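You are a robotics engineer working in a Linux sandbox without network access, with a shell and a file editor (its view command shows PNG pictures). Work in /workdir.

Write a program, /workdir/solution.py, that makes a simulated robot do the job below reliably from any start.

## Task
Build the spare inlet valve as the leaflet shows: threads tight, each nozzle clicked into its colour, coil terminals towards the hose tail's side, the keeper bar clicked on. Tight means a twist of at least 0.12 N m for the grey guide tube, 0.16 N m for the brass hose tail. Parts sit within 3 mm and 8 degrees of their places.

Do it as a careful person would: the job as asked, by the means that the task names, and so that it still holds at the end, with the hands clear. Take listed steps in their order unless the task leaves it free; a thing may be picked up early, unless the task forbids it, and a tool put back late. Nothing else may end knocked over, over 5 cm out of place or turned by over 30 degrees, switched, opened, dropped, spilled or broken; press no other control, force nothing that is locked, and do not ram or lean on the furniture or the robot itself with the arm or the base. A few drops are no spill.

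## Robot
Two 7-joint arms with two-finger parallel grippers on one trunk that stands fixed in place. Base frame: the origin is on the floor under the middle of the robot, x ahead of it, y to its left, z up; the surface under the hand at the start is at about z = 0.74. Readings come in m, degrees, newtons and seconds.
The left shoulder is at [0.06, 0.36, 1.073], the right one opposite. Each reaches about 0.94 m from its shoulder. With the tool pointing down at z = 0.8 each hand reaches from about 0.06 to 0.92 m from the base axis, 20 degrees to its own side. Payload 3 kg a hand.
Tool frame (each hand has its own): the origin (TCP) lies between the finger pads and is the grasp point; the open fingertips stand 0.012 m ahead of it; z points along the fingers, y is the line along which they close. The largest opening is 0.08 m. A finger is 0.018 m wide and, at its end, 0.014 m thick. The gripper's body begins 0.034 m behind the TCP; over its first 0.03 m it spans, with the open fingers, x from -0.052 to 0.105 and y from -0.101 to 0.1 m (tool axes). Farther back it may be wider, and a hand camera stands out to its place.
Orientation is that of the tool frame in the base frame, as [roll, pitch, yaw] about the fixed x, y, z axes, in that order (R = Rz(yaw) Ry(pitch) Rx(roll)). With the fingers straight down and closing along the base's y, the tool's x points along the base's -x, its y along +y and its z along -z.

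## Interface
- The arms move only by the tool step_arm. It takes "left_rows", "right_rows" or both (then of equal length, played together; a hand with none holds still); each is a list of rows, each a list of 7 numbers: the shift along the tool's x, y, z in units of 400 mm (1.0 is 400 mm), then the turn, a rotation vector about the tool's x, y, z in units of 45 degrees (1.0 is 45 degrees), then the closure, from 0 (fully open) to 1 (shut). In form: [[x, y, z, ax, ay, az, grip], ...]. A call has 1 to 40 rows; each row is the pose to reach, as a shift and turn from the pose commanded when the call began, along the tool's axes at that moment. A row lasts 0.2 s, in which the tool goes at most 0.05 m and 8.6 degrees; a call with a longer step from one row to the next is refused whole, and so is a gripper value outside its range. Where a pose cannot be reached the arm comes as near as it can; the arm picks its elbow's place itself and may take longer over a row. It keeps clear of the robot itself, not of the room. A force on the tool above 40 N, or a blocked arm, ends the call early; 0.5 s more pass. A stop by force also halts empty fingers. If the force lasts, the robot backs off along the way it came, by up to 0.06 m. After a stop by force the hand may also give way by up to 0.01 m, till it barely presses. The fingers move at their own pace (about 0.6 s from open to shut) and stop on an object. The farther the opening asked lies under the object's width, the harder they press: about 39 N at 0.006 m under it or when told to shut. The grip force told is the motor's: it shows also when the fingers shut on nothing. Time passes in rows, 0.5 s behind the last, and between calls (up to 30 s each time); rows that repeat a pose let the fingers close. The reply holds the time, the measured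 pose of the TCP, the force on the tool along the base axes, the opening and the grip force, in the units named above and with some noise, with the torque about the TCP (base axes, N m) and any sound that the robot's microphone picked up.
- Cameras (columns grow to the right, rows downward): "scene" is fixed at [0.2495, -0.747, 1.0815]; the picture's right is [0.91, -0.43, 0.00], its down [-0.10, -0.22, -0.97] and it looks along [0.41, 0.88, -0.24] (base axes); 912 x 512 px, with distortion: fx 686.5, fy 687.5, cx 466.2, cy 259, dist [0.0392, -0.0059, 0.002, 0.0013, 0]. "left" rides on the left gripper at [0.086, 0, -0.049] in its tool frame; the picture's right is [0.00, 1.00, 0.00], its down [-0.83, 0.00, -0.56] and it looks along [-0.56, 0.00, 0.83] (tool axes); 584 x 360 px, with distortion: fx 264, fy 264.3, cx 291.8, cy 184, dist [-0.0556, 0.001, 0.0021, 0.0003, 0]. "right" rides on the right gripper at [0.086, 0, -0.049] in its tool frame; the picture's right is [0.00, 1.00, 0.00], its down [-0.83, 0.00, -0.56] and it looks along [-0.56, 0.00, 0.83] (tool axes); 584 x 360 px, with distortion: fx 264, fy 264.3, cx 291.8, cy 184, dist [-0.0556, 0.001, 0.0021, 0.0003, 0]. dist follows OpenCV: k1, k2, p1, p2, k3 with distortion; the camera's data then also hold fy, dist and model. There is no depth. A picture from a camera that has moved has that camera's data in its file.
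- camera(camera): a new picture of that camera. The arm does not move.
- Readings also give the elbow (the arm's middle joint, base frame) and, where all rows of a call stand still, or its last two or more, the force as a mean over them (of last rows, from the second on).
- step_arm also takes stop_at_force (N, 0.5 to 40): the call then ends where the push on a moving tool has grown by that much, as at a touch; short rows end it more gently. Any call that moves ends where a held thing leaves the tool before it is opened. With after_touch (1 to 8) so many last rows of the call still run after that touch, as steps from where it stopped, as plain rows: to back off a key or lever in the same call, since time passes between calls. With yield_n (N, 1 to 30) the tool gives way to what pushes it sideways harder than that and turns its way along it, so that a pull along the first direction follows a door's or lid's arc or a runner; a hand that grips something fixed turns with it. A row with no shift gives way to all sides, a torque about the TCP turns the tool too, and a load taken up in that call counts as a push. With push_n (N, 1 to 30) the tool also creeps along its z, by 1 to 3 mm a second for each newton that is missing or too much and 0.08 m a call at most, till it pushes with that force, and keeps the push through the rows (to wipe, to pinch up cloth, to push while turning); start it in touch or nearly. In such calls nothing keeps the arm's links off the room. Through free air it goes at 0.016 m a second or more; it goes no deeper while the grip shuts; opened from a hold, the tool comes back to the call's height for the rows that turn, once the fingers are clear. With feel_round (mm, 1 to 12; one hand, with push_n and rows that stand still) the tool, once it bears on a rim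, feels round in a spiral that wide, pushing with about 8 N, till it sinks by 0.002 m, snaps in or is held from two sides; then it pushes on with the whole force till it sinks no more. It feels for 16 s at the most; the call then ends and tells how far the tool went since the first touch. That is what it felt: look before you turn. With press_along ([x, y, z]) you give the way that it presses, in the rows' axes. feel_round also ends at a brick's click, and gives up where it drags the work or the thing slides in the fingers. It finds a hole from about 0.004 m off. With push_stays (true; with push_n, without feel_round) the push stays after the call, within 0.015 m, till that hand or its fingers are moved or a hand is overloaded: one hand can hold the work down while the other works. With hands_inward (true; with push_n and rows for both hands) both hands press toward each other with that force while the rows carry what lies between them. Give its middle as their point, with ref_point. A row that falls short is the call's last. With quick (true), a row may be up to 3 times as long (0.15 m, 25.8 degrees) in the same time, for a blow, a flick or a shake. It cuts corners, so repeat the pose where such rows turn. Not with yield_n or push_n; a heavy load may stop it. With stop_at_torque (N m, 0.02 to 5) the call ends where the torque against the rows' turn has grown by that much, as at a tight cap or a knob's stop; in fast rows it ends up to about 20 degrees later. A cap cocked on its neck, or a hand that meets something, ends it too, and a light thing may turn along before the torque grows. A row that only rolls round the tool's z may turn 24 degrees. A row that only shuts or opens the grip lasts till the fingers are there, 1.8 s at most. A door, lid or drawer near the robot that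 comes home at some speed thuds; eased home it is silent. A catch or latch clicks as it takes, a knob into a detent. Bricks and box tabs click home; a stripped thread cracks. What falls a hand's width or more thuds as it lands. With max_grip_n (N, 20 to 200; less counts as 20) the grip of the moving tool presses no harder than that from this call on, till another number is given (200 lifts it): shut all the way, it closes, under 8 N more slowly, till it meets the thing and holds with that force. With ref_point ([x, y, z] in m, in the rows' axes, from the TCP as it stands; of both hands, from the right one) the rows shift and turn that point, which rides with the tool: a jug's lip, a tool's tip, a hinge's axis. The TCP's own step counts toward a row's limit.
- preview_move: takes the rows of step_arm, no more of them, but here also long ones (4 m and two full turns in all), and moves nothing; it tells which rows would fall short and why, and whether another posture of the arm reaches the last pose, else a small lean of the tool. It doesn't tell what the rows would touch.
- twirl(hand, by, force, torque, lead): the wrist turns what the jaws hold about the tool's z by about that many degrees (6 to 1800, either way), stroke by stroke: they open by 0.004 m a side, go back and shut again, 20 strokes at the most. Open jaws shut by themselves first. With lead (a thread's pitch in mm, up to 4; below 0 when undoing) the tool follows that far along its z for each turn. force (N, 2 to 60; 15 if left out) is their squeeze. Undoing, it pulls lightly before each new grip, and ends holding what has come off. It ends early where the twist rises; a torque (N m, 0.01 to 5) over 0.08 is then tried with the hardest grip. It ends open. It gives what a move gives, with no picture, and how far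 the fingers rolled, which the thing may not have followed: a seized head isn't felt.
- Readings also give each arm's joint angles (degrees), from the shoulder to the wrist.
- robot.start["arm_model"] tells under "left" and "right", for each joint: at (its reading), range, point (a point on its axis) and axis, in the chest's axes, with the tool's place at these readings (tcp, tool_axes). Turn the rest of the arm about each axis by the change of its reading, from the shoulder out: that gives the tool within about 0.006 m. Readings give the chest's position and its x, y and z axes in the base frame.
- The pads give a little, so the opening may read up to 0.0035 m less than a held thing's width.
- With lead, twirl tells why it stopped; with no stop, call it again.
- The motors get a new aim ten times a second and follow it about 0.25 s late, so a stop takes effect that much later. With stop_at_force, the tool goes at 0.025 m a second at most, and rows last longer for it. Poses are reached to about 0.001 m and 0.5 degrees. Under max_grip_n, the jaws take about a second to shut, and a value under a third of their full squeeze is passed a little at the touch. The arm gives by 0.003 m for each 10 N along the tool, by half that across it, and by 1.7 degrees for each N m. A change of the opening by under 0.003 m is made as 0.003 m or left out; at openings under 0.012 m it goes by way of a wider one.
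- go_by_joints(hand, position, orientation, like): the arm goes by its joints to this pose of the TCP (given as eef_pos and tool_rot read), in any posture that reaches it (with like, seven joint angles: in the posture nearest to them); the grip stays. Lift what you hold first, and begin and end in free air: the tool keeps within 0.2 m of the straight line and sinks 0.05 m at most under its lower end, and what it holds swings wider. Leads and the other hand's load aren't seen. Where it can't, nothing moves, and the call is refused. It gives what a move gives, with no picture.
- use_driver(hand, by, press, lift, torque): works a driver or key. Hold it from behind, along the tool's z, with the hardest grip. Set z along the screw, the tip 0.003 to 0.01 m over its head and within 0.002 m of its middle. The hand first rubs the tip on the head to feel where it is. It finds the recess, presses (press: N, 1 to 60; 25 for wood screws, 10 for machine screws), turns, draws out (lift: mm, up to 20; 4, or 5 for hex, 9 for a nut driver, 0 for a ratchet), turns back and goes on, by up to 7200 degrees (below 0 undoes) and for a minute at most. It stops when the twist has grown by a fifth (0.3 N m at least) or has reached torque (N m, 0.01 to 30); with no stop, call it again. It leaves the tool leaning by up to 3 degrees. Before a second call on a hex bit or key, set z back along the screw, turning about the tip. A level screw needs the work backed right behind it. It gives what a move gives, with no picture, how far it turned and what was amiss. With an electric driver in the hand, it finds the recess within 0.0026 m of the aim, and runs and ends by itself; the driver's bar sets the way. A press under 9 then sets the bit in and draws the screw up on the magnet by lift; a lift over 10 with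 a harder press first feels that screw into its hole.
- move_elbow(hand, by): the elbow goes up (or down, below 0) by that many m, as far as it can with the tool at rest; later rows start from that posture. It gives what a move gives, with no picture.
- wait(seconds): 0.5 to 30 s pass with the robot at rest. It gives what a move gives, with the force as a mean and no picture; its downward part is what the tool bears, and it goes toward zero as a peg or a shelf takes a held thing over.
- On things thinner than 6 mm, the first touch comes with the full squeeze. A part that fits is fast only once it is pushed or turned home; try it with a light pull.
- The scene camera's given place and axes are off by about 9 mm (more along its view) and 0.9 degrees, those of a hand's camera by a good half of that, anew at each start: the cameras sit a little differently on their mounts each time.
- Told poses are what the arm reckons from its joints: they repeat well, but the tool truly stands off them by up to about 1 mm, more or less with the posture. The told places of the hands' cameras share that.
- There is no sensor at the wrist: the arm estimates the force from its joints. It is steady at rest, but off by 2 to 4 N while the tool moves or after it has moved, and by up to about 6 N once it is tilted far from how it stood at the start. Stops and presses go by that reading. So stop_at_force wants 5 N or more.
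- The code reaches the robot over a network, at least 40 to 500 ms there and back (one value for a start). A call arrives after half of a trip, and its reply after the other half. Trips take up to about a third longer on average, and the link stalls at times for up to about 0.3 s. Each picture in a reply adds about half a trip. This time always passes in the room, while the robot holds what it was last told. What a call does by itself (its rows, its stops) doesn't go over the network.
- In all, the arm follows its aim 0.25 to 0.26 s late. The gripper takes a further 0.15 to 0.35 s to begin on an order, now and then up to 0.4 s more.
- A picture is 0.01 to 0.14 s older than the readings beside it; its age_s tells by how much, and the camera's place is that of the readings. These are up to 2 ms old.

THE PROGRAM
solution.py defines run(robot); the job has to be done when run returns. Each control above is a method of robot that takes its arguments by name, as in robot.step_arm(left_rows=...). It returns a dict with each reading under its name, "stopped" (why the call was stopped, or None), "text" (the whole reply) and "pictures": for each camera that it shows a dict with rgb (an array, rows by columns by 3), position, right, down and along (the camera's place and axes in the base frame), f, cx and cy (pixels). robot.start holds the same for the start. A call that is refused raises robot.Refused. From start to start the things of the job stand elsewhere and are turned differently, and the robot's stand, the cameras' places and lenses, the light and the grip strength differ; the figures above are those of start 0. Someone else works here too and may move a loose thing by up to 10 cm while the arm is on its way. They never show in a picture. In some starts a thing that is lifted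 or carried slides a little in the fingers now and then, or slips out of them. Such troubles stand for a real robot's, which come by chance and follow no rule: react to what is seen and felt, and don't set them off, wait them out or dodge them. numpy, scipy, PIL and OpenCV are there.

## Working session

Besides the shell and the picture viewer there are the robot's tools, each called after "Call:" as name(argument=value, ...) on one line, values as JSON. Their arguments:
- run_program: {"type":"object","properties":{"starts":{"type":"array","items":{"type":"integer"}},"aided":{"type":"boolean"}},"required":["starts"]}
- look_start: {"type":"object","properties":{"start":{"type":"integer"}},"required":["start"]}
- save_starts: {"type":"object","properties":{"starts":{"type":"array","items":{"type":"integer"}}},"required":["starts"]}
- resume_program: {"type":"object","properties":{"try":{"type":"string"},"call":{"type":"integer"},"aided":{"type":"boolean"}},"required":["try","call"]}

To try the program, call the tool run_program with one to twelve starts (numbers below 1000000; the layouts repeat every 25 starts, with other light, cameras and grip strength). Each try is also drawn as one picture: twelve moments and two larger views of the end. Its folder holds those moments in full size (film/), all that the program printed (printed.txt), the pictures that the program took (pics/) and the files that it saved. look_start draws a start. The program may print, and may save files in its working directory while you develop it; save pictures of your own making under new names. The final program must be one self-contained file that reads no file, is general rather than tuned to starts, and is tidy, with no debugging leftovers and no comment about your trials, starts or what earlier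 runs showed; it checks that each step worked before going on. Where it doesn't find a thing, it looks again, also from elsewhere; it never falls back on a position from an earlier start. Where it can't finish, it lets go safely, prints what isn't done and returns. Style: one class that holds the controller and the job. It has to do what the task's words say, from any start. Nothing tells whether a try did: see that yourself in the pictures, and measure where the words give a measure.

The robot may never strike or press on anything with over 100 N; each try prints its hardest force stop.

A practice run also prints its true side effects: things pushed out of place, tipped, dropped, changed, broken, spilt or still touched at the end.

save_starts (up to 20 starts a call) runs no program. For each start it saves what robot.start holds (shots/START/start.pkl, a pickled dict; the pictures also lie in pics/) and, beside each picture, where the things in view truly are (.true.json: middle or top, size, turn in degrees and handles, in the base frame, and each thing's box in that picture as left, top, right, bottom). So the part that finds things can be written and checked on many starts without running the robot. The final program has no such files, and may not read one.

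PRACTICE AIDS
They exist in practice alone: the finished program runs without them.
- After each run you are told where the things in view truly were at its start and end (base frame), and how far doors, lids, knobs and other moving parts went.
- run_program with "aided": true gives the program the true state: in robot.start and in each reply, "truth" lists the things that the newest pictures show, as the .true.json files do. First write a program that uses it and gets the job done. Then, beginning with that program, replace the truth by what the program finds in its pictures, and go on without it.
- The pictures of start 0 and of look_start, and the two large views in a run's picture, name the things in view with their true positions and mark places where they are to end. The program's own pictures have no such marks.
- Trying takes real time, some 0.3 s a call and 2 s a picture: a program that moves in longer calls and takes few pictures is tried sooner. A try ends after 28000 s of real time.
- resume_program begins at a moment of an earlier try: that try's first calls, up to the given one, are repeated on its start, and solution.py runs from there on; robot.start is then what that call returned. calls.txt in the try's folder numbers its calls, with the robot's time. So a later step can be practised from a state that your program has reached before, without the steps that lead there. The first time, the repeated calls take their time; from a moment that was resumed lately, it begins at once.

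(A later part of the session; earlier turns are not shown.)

```bash
cd /workdir; cat dev/p3.py
```

```text
# ---------------------------------------------------------------- the job

def seats_of(kinds, x, ys, entry, rest, home):
    """Places in the valve, with the heights of a part's foot: clear above it, first resting, and home."""
    return [Record(kind=kind, x=x, y=y, entry=entry, rest=rest, home=home, done=False) for kind, y in zip(kinds, ys)]


TRANSIT = 100
SURVEY = [(520, 220, 990, 0), (720, 260, 970, 0), (660, 400, 970, -90), (660, 130, 950, -90)]


class ValveBuilder:
    """Controls both arms and their cameras, and builds the valve."""

    def __init__(self, robot):
        self.robot, self.reading = robot, robot.start
        self.aim = {hand: self.tool(hand) for hand in SIDE}
        self.opening = {hand: self.width(hand) for hand in SIDE}
        self.held = dict.fromkeys(SIDE)
        self.cameras = {}
        for hand in SIDE:
            told = inv(self.tool(hand)) @ camera_pose(robot.start["pictures"][hand])
            self.cameras[hand] = Record(told=told, mount=told.copy(), white=None)
        self.body = self.leaflet = None
        self.parts, self.steps = [], []

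    # ------------------------------------------------------------ arms

    def tool(self, hand):
        pose = shift(*1000 * np.asarray(self.reading[hand + "_eef_pos"]))
        pose[:3, :3] = Rotation.from_euler("xyz", self.reading[hand + "_tool_rot"], degrees=True).as_matrix()
        return pose

    def width(self, hand):
        return 1000 * self.reading[hand + "_gripper_width"]

    def play(self, paths, **options):
        """Runs each hand through its list of poses. Returns why that stopped early, or None."""
        count = max(map(len, paths.values()))
        for first in range(0, count, 40):
            rows = {}
            for hand, path in paths.items():
                poses = (path + path[-1:] * count)[first:min(first + 40, count)]
                steps = [offset(np.eye(4), inv(self.aim[hand]) @ pose) for pose in poses]
                closure = float(np.clip(1 - self.opening[hand] / 80, 0, 1))
                rows[hand + "_rows"] = [[*step[:3] / 400, *step[3:] / 45, closure] for step in steps]
                self.aim[hand] = poses[-1]
            self.reading = self.robot.step_arm(**rows, **options)
            for hand in paths:
                miss = offset(self.aim[hand], self.tool(hand))
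                anew = self.reading["stopped"] or options.get("push_n") or norm(miss) > 2.5
                self.aim[hand] = nudged(self.aim[hand], miss * (1 if anew else 0.3))
            if self.reading["stopped"]:
                return self.reading["stopped"]
        return None

    def path(self, hand, stations, pace):
        poses = [self.aim[hand]]
        for station in stations:
            if norm(offset(poses[-1], station)) > 1 or station is stations[-1]:
                poses += glide(hand, poses[-1], station, pace) + [station]
        return poses[1:]

    def move(self, hand, *stations, pace=30):
        """Goes through the stations in free air."""
        stopped = self.play({hand: self.path(hand, stations, pace)})
        if stopped or norm(offset(self.tool(hand), stations[-1])) > 8:
            raise RuntimeError(f"the {hand} hand did not get where it was sent ({stopped})")

    def feel(self, hand, goal, force=6, pace=2):
        """Goes straight to the goal, or till it touches something. Returns how far short it stopped."""
        self.play({hand: glide(hand, self.aim[hand], goal, pace)}, stop_at_force=force)
        return norm(goal[:3, 3] - self.tool(hand)[:3, 3])

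    def grip(self, hand, opening):
        self.opening[hand] = opening
        self.play({hand: [self.aim[hand]]})

    def travel(self, hand, goal):
        """Goes to a pose by way of a level above all parts, and in front of the leaflet."""
        shapes = [(OPEN_HAND, np.eye(4))]
        if self.held[hand]:
            shapes.append((self.held[hand].part.kind.shape, inv(self.held[hand].grasp)))
        ends = self.aim[hand], goal
        hang = max(end[2, 3] - lowest(shape, end @ pose) for end in ends for shape, pose in shapes)
        up = [shift(z=max(self.body[2, 3] + TRANSIT + hang - end[2, 3], 0)) @ end for end in ends]
        limit = carry(self.leaflet, LEAFLET[0].corners)[:, 0].min() - 15
        back = [shift(x=min(limit - end[0, 3], 0)) @ end for end in up]
        self.move(hand, up[0], *back, up[1], goal, pace=40)

    def park(self, hand):
        goal = shift(420, SIDE[hand] * 430, 980) @ DOWN
        if norm(offset(self.aim[hand], goal)) > 10:
            self.travel(hand, goal)

    # ------------------------------------------------------------ seeing

    def look(self, hand):
        self.reading = self.robot.camera(camera=hand)
        picture, camera, tool = self.reading["pictures"][hand], self.cameras[hand], self.tool(hand)
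        tool[:3, :3] = camera_pose(picture)[:3, :3] @ camera.told[:3, :3].T
        rgb, lens = straightened(picture)
        if camera.white is None:
            camera.white = table_colour(rgb)
        return Record(hand=hand, tool=tool, mount=camera.mount, lens=lens, rgb=rgb, opening=self.width(hand),
                      smooth=cv2.GaussianBlur(rgb, (0, 0), 0.5), bits=colour_bits(rgb, camera.white), white=camera.white)

    def things(self, but=None):
        """The shape and pose of everything known on the table."""
        fixed = [(BODY, self.body), (LEAFLET, self.leaflet)] + [([solid], self.body) for solid in FIXTURES]
        return fixed + [(part.kind.shape, part.pose) for part in self.parts if part is not but]

    def obstacles(self, point, but):
        """Points on everything that a gripper near the point could touch."""
        points = np.vstack([carry(self.body, FIXED_SKIN), carry(self.leaflet, LEAFLET_SKIN)]
                           + [carry(part.pose, part.kind.skin) for part in self.parts if part is not but])
        reach = norm(points[:, :2] - point[:2], axis=1)
        return points[(reach < 70) | ((reach < 200) & (points[:, 2] > point[2] - 25))]

    def sweep(self, stations):
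        """Pictures from both hands at each station, the right hand mirroring the left."""
        views = []
        self.opening = dict.fromkeys(SIDE, 80)
        for x, y, z, yaw in stations:
            goals = {hand: shift(x, side * y, z) @ turn(Z, side * yaw) @ DOWN for hand, side in SIDE.items()}
            if self.play({hand: self.path(hand, [goal], 45) + [goal] for hand, goal in goals.items()}):
                raise RuntimeError("the arms were stopped while looking round")
            views += [self.look(hand) for hand in SIDE]
        return views

    def survey(self):
        """Finds the valve, calibrates both cameras on it and finds the parts."""
        views = self.sweep(SURVEY)
        board = rough_board(views, 751)
        if board is None:
            raise RuntimeError("the work board was not found")
        boards = {hand: calibrate_on_mat([view for view in views if view.hand == hand], board) for hand in SIDE}
        self.body = boards["left"]
        self.leaflet = find_leaflet(views, self.body)
        if self.leaflet is None:
            self.leaflet = self.body @ shift(125, 0, -11) @ turn(Y, LEAFLET_LEAN)
        for hand in ("right", "left"):
            self.park(OTHER[hand])
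            own = [view for view in views if view.hand == hand][-1:]
            for x, y, yaw in ((-25, 0, -80), (-45, -20, 0), (-25, -20, 60)):
                tool = boards[hand] @ shift(x, SIDE[hand] * y, 129) @ turn(Z, SIDE[hand] * yaw) @ DOWN
                while np.isinf(strain(hand, tool)):
                    tool = shift(-8, SIDE[hand] * 6) @ tool
                self.travel(hand, tool)
                own.append(self.look(hand))
            boards[hand], support = calibrate_on_body(own, boards[hand])
            if DBG: print("body", hand, boards[hand][:3, 3], support)
            views += own[1:]
        self.body = nudged(boards["left"], offset(boards["left"], boards["right"]) / 2)
        self.steps = [seats_of([STRAINER], INLET_X, [0], 43, 22, 22), seats_of([TAIL], INLET_X, [0], 57, 29, 24),
                      seats_of([PLUNGER] * 4, 0, ROW, 43, 28.5, 28.5), seats_of([TUBE] * 4, 0, ROW, 63, 29, 25),
                      seats_of(port_nozzles(views, self.body), PORT_X, ROW, 42, 28, 25.5),
                      seats_of([COIL] * 4, 0, ROW, 88, 40, 40), seats_of([BAR], 0, [0], 88, 74, 70)]
        self.take_stock(views)

    def take_stock(self, views):
        self.parts = [part for part in self.parts if part.seat]
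        self.parts += find_parts(views, self.things(), self.body, KINDS)

    def viewpoint(self, hand, part, hover):
        """A pose from which the camera sees the part from another side than it does from the hover pose."""
        middle = middle_of(part.kind, part.pose)
        points, things, best = self.obstacles(middle, part), self.things(part), (np.inf, None)
        for lean, spin in itertools.product((0, 15, 30), SPINS):
            tool = shift(*middle) @ leaning(hand, middle, lean) @ spin @ DOWN @ shift(0, 0, -100)
            eye = carry(tool @ self.cameras[hand].mount, [0, 0, 0])
            apart = angle(eye - middle, carry(hover @ self.cameras[hand].mount, [0, 0, 0]) - middle)
            cost = strain(hand, tool) + lean / 10 + (max(45 - apart, 0) / 10) ** 2
            cost += abs(posture(hand, tool)[2] - posture(hand, hover)[2]) / 60
            if cost < best[0]:
                cost += crowding(shift(z=-20) @ tool, 80, points, self.body) + 8 * hidden_share(part, things, eye)
                best = min(best, (cost, tool), key=lambda option: option[0])
        return best[1]

    def inspect(self, hand, part, hover):
        """Measures a loose part's pose from close by, and ends at the hover pose."""
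        views = []
        for tool in (self.viewpoint(hand, part, hover), hover):
            self.travel(hand, tool)
            views.append(self.look(hand))
        things = self.things(part)
        windows = [(view, open_pixels(view, in_the_way(part, things, eye_of(view)[:3, 3]), 1)) for view in views]
        found = identify([part.kind], middle_of(part.kind, part.pose), windows, things, self.body, [part.pose])
        if found is None:
            raise RuntimeError(f"the {part.kind.name} is not where it was")
        part.pose = found.pose

    # ------------------------------------------------------------ planning

    def try_grasp(self, hand, part, grasp, points, rough):
        """A hold on a part near the grasp, with the best opening and clear of the ground, or None."""
        width, middle, _ = bite(part.kind, grasp)
        if not 0 < width < 62 or abs(middle) > 0.6 and not rough:
            return None
        best = Record(cost=np.inf)
        for slack, drag, price in [(10, 0, 0), (5, 0, 2)] + [(26, 8, 1), (26, -8, 1)] * (part.kind is BAR):
            tool = part.pose @ grasp @ shift(y=middle + drag)
            short = max(0.6 - headroom(carry(tool, corners_of(fingers(width + slack))), self.body), 0) / -tool[2, 2]
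            if short < 9 and price < best.cost:
                cost = price + (short / 4) ** 2 + crowding(tool @ shift(z=-short), width + slack, points, self.body)
                if cost < best.cost:
                    best = Record(hand=hand, part=part, grasp=grasp @ shift(0, middle, -short), width=width,
                                  slack=slack, drag=drag, rough=rough, cost=cost, giver=None)
        if np.isfinite(best.cost):
            final, _, length = bite(part.kind, best.grasp)
            if final > width - 0.7 and length > 1.5 and fits_part(part.kind, best.grasp, width):
                best.cost += max(5 - length, 0) / 2
                return best
        return None

    def picks(self, part, rough=False):
        """The holds on a loose part, cheapest first: by its top if it stands, else by its foot, or any rough one."""
        kind, tilt, middle = part.kind, tilt_of(part.pose), middle_of(part.kind, part.pose)
        first = turn(Z, bearing(part.pose[2, :3]) if tilt > 5 and (tilt > 45 or kind is not COIL) else 0)
        points, holds = self.obstacles(middle, part), []
        for hand in SIDE:
            if rough:
                poses, costs = rough_grasps(hand, part)
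            elif tilt < 45:
                poses, costs = grasps([kind.top], LEANS, first @ SPINS)
                costs += slant(poses) / 8
            else:
                poses, costs = grasps(kind.foot, LEANS + tilt, first @ FINE_SPINS)
            tools = part.pose @ poses
            costs += np.where(slant(tools) < 38, slant(tools) / 12, np.inf) + 6 * abs(tools[:, 2, 1])
            costs += strain(hand, tools) + abs(posture(hand, tools)[2] - posture(hand, self.aim[hand])[2]) / 100
            costs += norm(self.aim[hand][:3, 3] - middle) / 250
            least = np.inf
            for k in np.argsort(costs):
                if costs[k] >= least + (10 if tilt < 45 and not rough else 1.5):
                    break
                if hold := self.try_grasp(hand, part, poses[k], points, rough):
                    hold.cost += costs[k]
                    least = min(least, hold.cost)
                    holds.append(hold)
        return sorted(holds, key=lambda hold: hold.cost)

    def setting(self, hold, poses, points):
        """The cost of the best of some poses in which to let go of a held part, and that pose."""
        tools = np.array(poses) @ hold.grasp
        costs = strain(hold.hand, tools) + abs(posture(hold.hand, tools)[2] - 45) / 200
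        best = np.inf, None
        for k in np.argsort(costs):
            if costs[k] < best[0]:
                cost = costs[k] + crowding(tools[k], hold.width + 7, points, self.body)
                best = (cost, poses[k]) if cost < best[0] else best
        return best

    def seat_poses(self, seat):
        return [self.body @ shift(seat.x, seat.y, seat.home) @ turn(Z, degrees) for degrees in seat.kind.turns]

    def spare_poses(self, part, upright):
        """Poses on the freest spot of the mat that both hands reach: upright, or lying with the top away."""
        spots = carry(self.body, [(x, y, 0) for x in range(-135, 80, 10) for y in range(-270, 280, 10)])
        points = np.vstack([carry(self.body, FIXED_SKIN)]
                           + [carry(other.pose, other.kind.skin) for other in self.parts if other is not part])
        free = KDTree(points[points[:, 2] > self.body[2, 3] + 1, :2]).query(spots[:, :2])[0]
        reach = np.hypot(spots[:, 0] - SHOULDER[0], abs(spots[:, 1]) + SHOULDER[1])
        spot = spots[np.argmax(np.minimum(free, 55) - np.maximum(reach - 760, 0) - reach / 100)]
        if upright:
            return list(shift(*spot) @ SPINS)
        lying = turn(Z, -bearing(part.pose[:3, 2])) @ shift(*-middle_of(part.kind, part.pose)) @ part.pose
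        lying = shift(z=1 - lowest(part.kind.shape, lying)) @ lying
        return [shift(*spot) @ turn(Z, yaw) @ lying for yaw in range(-60, 61, 15)]

    def best_route(self, holds, poses, price, seat=None):
        """The cheapest of some holds on a part, together with one of the poses to set it in."""
        best = Record(cost=np.inf)
        points = self.obstacles(poses[0][:3, 3], holds[0].part) if holds else None
        for hold in holds:
            if price + hold.cost < best.cost:
                cost, pose = self.setting(hold, poses, points)
                if price + hold.cost + cost < best.cost:
                    best = Record(cost=price + hold.cost + cost, hold=hold, pose=pose, seat=seat)
        return best

    def takes(self, pick):
        """The holds by which the other hand can take a part over by its top, cheapest first."""
        kind, hand, holds = pick.part.kind, OTHER[pick.hand], []
        giver = carry(pick.grasp, np.vstack([skin_of(fingers(pick.width + 4)), HAND_SKIN]))
        first = turn(Z, bearing(pick.grasp[:3, 1]) + 90)
        for grasp in grasps([kind.top], LEANS[:-2], first @ SPINS[np.r_[-6:7]])[0]:
            width, middle, _ = bite(kind, grasp)
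            if (abs(middle) < 0.6 and gap_to(giver, HAND, grasp) > 6 and fits_part(kind, grasp, width)
                    and gap_to(giver, fingers(width + 10), grasp) > 1.9):
                meeting = meeting_attitude(pick.hand, pick.grasp, grasp)
                low = min(lowest(OPEN_HAND, meeting @ tool) for tool in (pick.grasp, grasp))
                meeting = shift(self.body[0, 3] - 110, 0, self.body[2, 3] + TRANSIT - low) @ meeting
                cost = (pick.cost + strain(pick.hand, meeting @ pick.grasp) + strain(hand, meeting @ grasp)
                        + slant(grasp) / 8 + angle(grasp[:3, 1], -pick.grasp[:3, 1]) / 30)
                holds.append(Record(hand=hand, part=pick.part, grasp=grasp, width=width, slack=10, drag=0,
                                    rough=False, cost=cost, giver=pick, meeting=meeting))
        return sorted(holds, key=lambda hold: hold.cost)

    def route(self, part, seat):
        """The best hold on a part with the pose to bring it to: its seat, or else a better place. Or None."""
        upright = tilt_of(part.pose) < 45
        holds = self.picks(part)
        if not upright:
            holds = sorted((hold for pick in holds[:4] for hold in self.takes(pick)), key=lambda hold: hold.cost)
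        routes = []
        if seat and (upright or part.kind is not COIL):
            routes.append(self.best_route(holds, self.seat_poses(seat), 0, seat))
        if part.kind not in NOZZLES and part.kind is not BAR:
            routes.append(self.best_route(holds, self.spare_poses(part, True), 6))
        if min((route.cost for route in routes), default=np.inf) > 16:
            routes.append(self.best_route(self.picks(part, rough=True), self.spare_poses(part, upright), 12))
        return min(routes, key=lambda route: route.cost)

    # ------------------------------------------------------------ handling

    def close_on(self, hold):
        self.grip(hold.hand, 0)
        if not -4 < self.width(hold.hand) - hold.width < 2.5:
            raise RuntimeError(f"the {hold.hand} hand missed the {hold.part.kind.name}")
        self.held[hold.hand] = hold

    def let_go(self, hand):
        hold, self.held[hand] = self.held[hand], None
        self.grip(hand, hold.width + 7)

    def reach_for(self, hold, pose):
        """Goes from near by to a grasp on a part in a pose, and closes the fingers."""
        goal = pose @ hold.grasp
        self.opening[hold.hand] = hold.width + hold.slack
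        self.move(hold.hand, goal @ shift(z=-28), pace=15)
        if self.feel(hold.hand, goal, force=8, pace=4) > 2.5:
            raise RuntimeError(f"the {hold.hand} hand met something on its way to the {hold.part.kind.name}")
        self.close_on(hold)

    def hand_over(self, pick, take):
        part, kind = pick.part, pick.part.kind
        self.travel(pick.hand, take.meeting @ pick.grasp)
        part.pose = self.tool(pick.hand) @ inv(pick.grasp)
        hover = part.pose @ take.grasp @ shift(z=-32)
        sides = [part.pose @ turn(Z, spin) @ take.grasp @ shift(z=-60) for spin in (50, -50)]
        side = min(sides, key=lambda tool: strain(take.hand, tool))
        self.opening[take.hand] = take.width + take.slack + 10
        self.travel(take.hand, side @ shift(z=-70))
        views = []
        for tool in (side, hover):
            self.move(take.hand, tool, tool)
            views.append(self.look(take.hand))
        jaws = fingers(self.width(pick.hand)), self.tool(pick.hand)
        sights = [(view, [(fingers(view.opening), view.tool), jaws]) for view in views]
        pose, support = refine(kind.shape, part.pose, sights, [2, 2, 2, 6, 6, 6], (6, 5, 4, 3, 2, 2, 1.5, 1.5))
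        if DBG: print("handover", offset(np.eye(4), inv(part.pose @ take.grasp) @ pose @ take.grasp), support)
        part.pose = pose
        self.reach_for(take, pose)
        self.let_go(pick.hand)
        self.move(pick.hand, self.aim[pick.hand] @ shift(z=-90))
        self.park(pick.hand)

    def set_down(self, hand, pose):
        hold = self.held[hand]
        self.travel(hand, shift(z=10) @ pose @ hold.grasp)
        self.feel(hand, shift(z=-3) @ pose @ hold.grasp)
        self.let_go(hand)
        hold.part.pose = pose

    def insert(self, hand, seat, pose):
        hold = self.held[hand]
        kind, lift = seat.kind, shift(z=seat.entry - seat.home)
        self.travel(hand, lift @ pose @ hold.grasp)
        view = self.look(hand)
        jaws = fingers(view.opening), view.tool
        local = Record(**{**vars(view), "tool": np.eye(4)})
        held, support = refine(kind.shape, inv(hold.grasp), [(local, [(jaws[0], np.eye(4))])],
                               [0.7, 0.2, 2, 0.3, 3, 0.3], (6, 5, 4, 3, 2, 2, 1.5))
        if DBG: print("in hand", offset(inv(hold.grasp), held), support)
        hold.grasp = inv(held)
        screens = [jaws, (kind.shape, view.tool @ held)] + [(p.kind.shape, p.pose) for p in self.parts if p.seat]
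        body, support = refine(BODY, self.body, [(view, screens)], [1, 1, 0.2, 1e-3, 1e-3, 0.1], (4, 3, 2, 1.5, 1.5))
        if DBG: print("body", offset(self.body, body), support)
        pose = body @ inv(self.body) @ pose
        self.move(hand, lift @ pose @ hold.grasp)
        self.feel(hand, shift(z=-2) @ pose @ hold.grasp)
        foot = carry(inv(body) @ self.tool(hand) @ inv(hold.grasp), [0, 0, 0])
        if DBG: print("foot", foot - [seat.x, seat.y, 0], seat.rest)
        if foot[2] > seat.rest + 2.5:
            down = self.tool(hand)[:3, :3].T @ -Z
            self.play({hand: [self.aim[hand]] * 3}, push_n=8, feel_round=4, press_along=list(down))
            self.feel(hand, self.tool(hand) @ shift(*down * 25))
            foot = carry(inv(body) @ self.tool(hand) @ inv(hold.grasp), [0, 0, 0])
            if DBG: print("foot", foot - [seat.x, seat.y, 0], seat.rest)
        if kind in NOZZLES or kind is BAR:
            self.feel(hand, shift(z=-12) @ self.aim[hand], force=28, pace=1)
            foot = carry(inv(body) @ self.tool(hand) @ inv(hold.grasp), [0, 0, 0])
            if DBG: print("foot", foot - [seat.x, seat.y, 0], seat.home)
        self.let_go(hand)
        hold.part.pose, hold.part.seat = pose, seat
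        if kind is TAIL or kind is TUBE:
            self.screw(hand, hold.part, seat)
        seat.done = True

    def strokes(self, hand, part):
        """The first grasp and the angle of the best strokes by which the hand can turn a part clockwise."""
        points, best = self.obstacles(part.pose[:3, 3], part), Record(cost=np.inf)
        for pitch in LEANS[:-2]:
            poses, costs = grasps([part.kind.top], [pitch], SPINS[::-1])
            width = bite(part.kind, poses[0])[0]
            costs += strain(hand, part.pose @ poses)
            costs += [np.isfinite(cost) and crowding(part.pose @ pose, width + 9, points, self.body)
                      for cost, pose in zip(costs, poses)]
            for start, count in itertools.product(range(24), range(4, 13)):
                cost = costs[np.arange(start, start + count + 1) % 24].mean() + abs(pitch) / 5 + 30 / count
                if cost < best.cost:
                    best = Record(cost=cost, hand=hand, grasp=poses[start], width=width, angle=15 * count)
        return best

    def screw(self, hand, part, seat):
        run = self.strokes(hand, part)
        width, sunk = run[0].width, 0
        if DBG: print("strokes", len(run), run[0].pitch)
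        self.opening[hand] = width + 9
        stroke = 15 * (len(run) - 1)
        spins = np.linspace(0, stroke, int(stroke / 8) + 2)
        for _ in range(int(1500 / stroke)):
            top = shift(z=seat.rest - seat.home - sunk) @ part.pose
            poses = [shift(z=-1.5 * spin / 360) @ top @ turn(Z, -spin) @ run[0].pose for spin in spins]
            self.move(hand, poses[0], pace=10)
            self.grip(hand, 0)
            stopped = self.play({hand: poses[1:]}, stop_at_torque=0.15)
            turned = -bearing((inv(top) @ self.tool(hand) @ inv(run[0].pose))[:3, 0]) % 360
            sunk += 1.5 * turned / 360
            if DBG: print("stroke", turned, sunk, stopped)
            self.grip(hand, width + 9)
            back = [pose for pose, spin in zip(poses, spins) if spin < turned][::-1]
            self.play({hand: back})

    def advance(self, seats):
        """Moves one part into its seat, or nearer to that."""
        options = [(part, seat) for seat in seats for part in self.parts if not part.seat and part.kind is seat.kind]
        best = None
        for part, seat in sorted(options, key=lambda option: tilt_of(option[0].pose) > 45):
            if seat is seats[0] or part.kind in NOZZLES:
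                route = self.route(part, seat)
                if route and (best is None or route.cost < best[0].cost):
                    best = route, part, seat
                if best and best[0].cost < 8:
                    break
        if best is None:
            raise RuntimeError(f"no {seats[0].kind.name} can be taken")
        route, part, seat = best
        hand = route.pick.hand
        self.park(OTHER[hand])
        self.opening[hand] = route.pick.width + 24
        self.inspect(hand, part, part.pose @ route.pick.grasp @ shift(z=-40))
        route = self.route(part, seat)
        if route is None:
            raise RuntimeError(f"the {part.kind.name} cannot be taken")
        if route.pick.hand != hand:
            self.park(hand)
            hand = route.pick.hand
        hover = part.pose @ route.pick.grasp @ shift(z=-40)
        if norm(offset(self.aim[hand], hover)) > 15:
            self.travel(hand, hover)
        self.reach_for(route.pick, part.pose)
        if route.take:
            self.hand_over(route.pick, route.take)
            hand = route.take.hand
        if route.seat:
            self.insert(hand, seat, route.pose)
        else:
            self.set_down(hand, route.pose)

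    def build(self):
        if self.body is None:
            self.survey()
        for step in self.steps:
            while seats := [seat for seat in step if not seat.done]:
                self.advance(seats)
        for hand in SIDE:
            self.park(hand)


def run(robot):
    ValveBuilder(robot).build()
```

```bash
cd /workdir; cat dev/t_plan.py dev/base.py dev/build.py dev/t_all.py; cat solution.py; ls runs tmp | head -100
```

```text
import build
from data import *
import sol as S
np.set_printoptions(precision=1,suppress=True,linewidth=200)
K={q.name:q for q in S.KINDS}
class R: start=pickle.load(open('/workdir/shots/3/start.pkl','rb'))
def desc(r):
    if np.isinf(r.cost): return 'NONE'
    def g(h):
        T=h.grasp; return f"{h.hand[0]} pitch {S.slant(T):.0f} w{h.width:.0f}+{h.slack}"+(' rough %.0f'%S.angle(T[:3,1],S.Z))*h.rough
    pk=r.hold.giver or r.hold
    T=pk.part.pose@pk.grasp
    return f"{r.cost:.1f} {g(pk)} lean {S.slant(T):.0f}"+(' > '+g(r.hold) if r.hold.giver else '')+(' seat' if r.seat else ' ASIDE')
if __name__=='__main__':
  for k in [int(a) for a in sys.argv[1:]] or STARTS:
    B,L,P=pickle.load(open(f'/workdir/tmp/lay{k}.pkl','rb'))
    b=S.ValveBuilder(R); b.body,b.leaflet=B,L; b.parts=[S.Record(kind=K[n],pose=T,seat=None) for n,T in P]
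    for p in b.parts:
        if p.kind in S.NOZZLES and abs(S.tilt_of(p.pose)-90)<16: m=S.middle_of(p.kind,p.pose); p.pose=S.shift(*m)@S.turn(S.Z,S.bearing(p.pose[:3,2]))@S.turn(S.Y,90)@S.shift(z=-12)
        g=S.headroom(S.carry(p.pose,p.kind.skin),B)
        if g<2.5: p.pose=S.shift(z=-g)@p.pose
    seats_of=S.seats_of; ROW=S.ROW
    b.steps=[seats_of([S.STRAINER], 52, [0], 43, 22, 22), seats_of([S.TAIL], 52, [0], 57, 29, 24),seats_of([S.PLUNGER] * 4, 0, ROW, 43, 28.5, 28.5), seats_of([S.TUBE] * 4, 0, ROW, 63, 29, 25),seats_of(S.NOZZLES, -40, ROW, 42, 28, 25.5),seats_of([S.COIL] * 4, 0, ROW, 88, 40, 40), seats_of([S.BAR], 0, [0], 88, 74, 70)]
    t0=time.time(); print('layout',k,B[:2,3])
    for st in b.steps:
        for seat in st:
            for _ in range(3):
                c=[(b.route(p,seat),p) for p in b.parts if not p.seat and p.kind is seat.kind]
                if not c: break
                r,p=min(c,key=lambda c:c[0].cost); d=desc(r); r=r if np.isfinite(r.cost) else None
                ex=''
                if r and r.seat:
                    old=p.pose; p.pose=r.pose
                    if p.kind in (S.TUBE,S.TAIL):
                        run=min((b.strokes(h,p) for h in S.SIDE),key=lambda r:r.cost); ex=f'stroke {run.angle} pitch {S.slant(run.grasp):.0f}'
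                    p.pose=old
                if r is None or r.cost>8 or not r.seat or ex and '180 pitch 0' not in ex or len(sys.argv)==2: print('  ',p.kind.name,p.pose[:2,3].round(),'tilt %.0f'%S.tilt_of(p.pose),d,ex)
                if r is None: pickle.dump(([q is p for q in b.parts].index(True),[(q.kind.name,q.pose) for q in b.parts],seat.x,seat.y,seat.home),open(f'/workdir/tmp/none{k}_{p.kind.name[:3]}.pkl','wb')); b.parts.remove(p) if False else None; p.pose=b.seat_poses(seat)[0]; p.seat=seat; break
                p.pose=r.pose; p.seat=r.seat
                if r.seat: break
    print('  time %.0f'%(time.time()-t0))
import numpy as np, time, pickle, json, cv2
from scipy.spatial.transform import Rotation as Ro
DOWN=np.diag([-1.,1,-1])
CAM_R=np.array([[0,1,0],[-.827,0,-.5622],[-.5622,0,.827]]).T
CAM_P=np.array([.086,0,-.049])
def Rz(d): return Ro.from_euler('z',d,degrees=True).as_matrix()
def Ry(d): return Ro.from_euler('y',d,degrees=True).as_matrix()
def Rx(d): return Ro.from_euler('x',d,degrees=True).as_matrix()
def pose(r,h):
    return np.array(r[h+'_eef_pos']), Ro.from_euler('xyz',r[h+'_tool_rot'],degrees=True).as_matrix()
class Dev:
    def __init__(s,robot):
        s.robot=robot; s.r=robot.start; s.g={h:1-s.r[h+'_gripper_width']/.08 if s.r[h+'_finger_force']<5 else 1 for h in('left','right')}; s.n=0
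        s.g={h:float(np.clip(g,0,1)) for h,g in s.g.items()}
    def show(s,h,tag=''):
        r=s.r
        extra=[l for l in r['text'].split('\n') if not l.startswith(('left_','right_','chest','t:','left joints','right joints'))]
        print(tag,'t',r['t'],h,r[h+'_eef_pos'],r[h+'_tool_rot'],'F',r[h+'_contact_force'],'T',r[h+'_torque'],'w',r[h+'_gripper_width'],r[h+'_finger_force'],'q',r[h+'_joint angles'],'STOP' if r['stopped'] else '',r['stopped'] or '',extra)
    def go(s,h,p,R,g=None,step=.04,hold=1,quiet=False,**kw):
        if g is not None: s.g[h]=g
        p0,R0=pose(s.r,h)
        d=R0.T@(np.array(p)-p0); w=Ro.from_matrix(R0.T@R).as_rotvec(degrees=True)
        n=int(max(np.linalg.norm(d)/step,np.linalg.norm(w)/8,0))+1
        rows=[list(d*k/n/0.4)+list(w*k/n/45)+[s.g[h]] for k in range(1,n+1)]
        rows+= [rows[-1]]*hold
        s.r=s.robot.step_arm(**{h+'_rows':rows[:40]},**kw)
        if not quiet: s.show(h,'go')
    def grip(s,h,g,**kw):
        s.g[h]=g
        s.r=s.robot.step_arm(**{h+'_rows':[[0,0,0,0,0,0,g]]},**kw); s.show(h,'grip')
    def snap(s,h,name=None):
        r=s.robot.camera(camera=h); p=r['pictures'][h]
        p=dict(p); p['hand']=h
        if h!='scene':
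            p['tcp'],p['R']=pose(s.r,h); p['w']=s.r[h+'_gripper_width']
        p['truth']=r.get('truth')
        s.n+=1
        pickle.dump(p,open(f'{name or "v%02d"%s.n}.pkl','wb'))
        return p
    def look(s,h,target,dist,yaw=0,tilt=0,name=None,**kw):
        "camera axis through target; tool = Rz(yaw) Ry(tilt) DOWN"
        R=Rz(yaw)@Ry(tilt)@DOWN
        c=np.array(target)-R@CAM_R[:,2]*dist
        s.go(h,c-R@CAM_P,R,hold=2,**kw)
        return s.snap(h,name)
def both(d,goals,hold=2,step=.045,g=None,**kw):
    D={}
    for h,(p,R) in goals.items():
        p0,R0=pose(d.r,h); D[h]=(R0.T@(np.array(p)-p0),Ro.from_matrix(R0.T@R).as_rotvec(degrees=True))
        if g is not None: d.g[h]=g
    n=int(max(max(np.linalg.norm(a)/step,np.linalg.norm(w)/8) for a,w in D.values()))+1
    d.r=d.robot.step_arm(**{h+'_rows':[list(a*min(k,n)/n/.4)+list(w*min(k,n)/n/45)+[d.g[h]] for k in range(1,n+1+hold)] for h,(a,w) in D.items()},**kw)
    if d.r['stopped']: print(d.r['stopped'])
open('/workdir/dev/sol.py','w').write(''.join(open(f'/workdir/dev/p{k}.py').read() for k in (1,2,3)))
from data import *
import p1 as S
C=pickle.load(open('/workdir/dev/cals.pkl','rb'))
for k in [int(a) for a in sys.argv[1:]]:
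    V,M,told,T=load(S,k)
    for h in M: M[h][:]=C[k][h][0]
    B=C[k]['left'][2]
    L=S.find_leaflet(V,B)
    P=S.find_parts(V,[(S.BODY,B),(S.FIXTURES,B),(S.LEAFLET,L)],B,S.KINDS)
    pickle.dump((B,L,[(p.kind.name,p.pose) for p in P]),open(f'/workdir/tmp/lay{k}.pkl','wb'))
import sys; sys.path.insert(0,'/workdir/dev')
from base import *
def run(robot):
    d=Dev(robot); h='left'
    d.go('right',[.42,-.43,.98],DOWN,quiet=True)
    def z(): return d.r['left_eef_pos'], d.r['left_contact_force'], d.r['left_gripper_width']
    for p,g,R in (([.60,.12,.751],1,DOWN),([.60,.36,.740],1,DOWN),([.60,.36,.740],.7,Ry(-20)@DOWN),([.60,.36,.740],.7,Rx(20)@DOWN)):
        p=np.array(p)
        d.go(h,p+[0,0,.12],R,g=g,quiet=True); d.go(h,p+[0,0,.03],R,quiet=True)
        d.go(h,p+[0,0,.005],R,step=.001,stop_at_force=6,quiet=True); print('touch',z(),d.r['left_tool_rot'])
        d.go(h,p+[0,0,.12],R,quiet=True)
    # pad lower edge on the tube stem (top 751+56) and side edge
    p=np.array([.6582,.1952,.807])
    d.go(h,p+[0,0,.07],DOWN,g=.7,quiet=True)
    for dz in (13,12,11,10,9,8):
        d.go(h,p+[0,0,dz/1e3],DOWN,g=.7,quiet=True,step=.01); d.go(h,p+[0,0,dz/1e3],DOWN,quiet=True)
        d.r=robot.step_arm(left_rows=[[0,0,0,0,0,0,1]]); print('dz',dz,z()); d.r=robot.step_arm(left_rows=[[0,0,0,0,0,0,.7]])
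    d.snap('left')
    d.go(h,p+[0,0,.07],DOWN,quiet=True)
    r=robot.camera(camera='left'); print([k for k in r], r['text'][-300:])
runs:
002_start1
003_start0
004_start2
005_start2
006_start2
007_start2
008_start0
008_start1
008_start10
008_start11
008_start27
008_start3
008_start4
008_start5
008_start6
008_start7
008_start8
008_start9
009_start2
010_start2

tmp:
a.png
b.png
lay0.pkl
lay1.pkl
lay10.pkl
lay11.pkl
lay27.pkl
lay3.pkl
lay4.pkl
lay5.pkl
lay6.pkl
lay7.pkl
lay8.pkl
lay9.pkl
mont.py
none5_gui.pkl
none7_plu.pkl
o1
o2
v003.png
v006.png
v008.png
v010.png
v013.png
```

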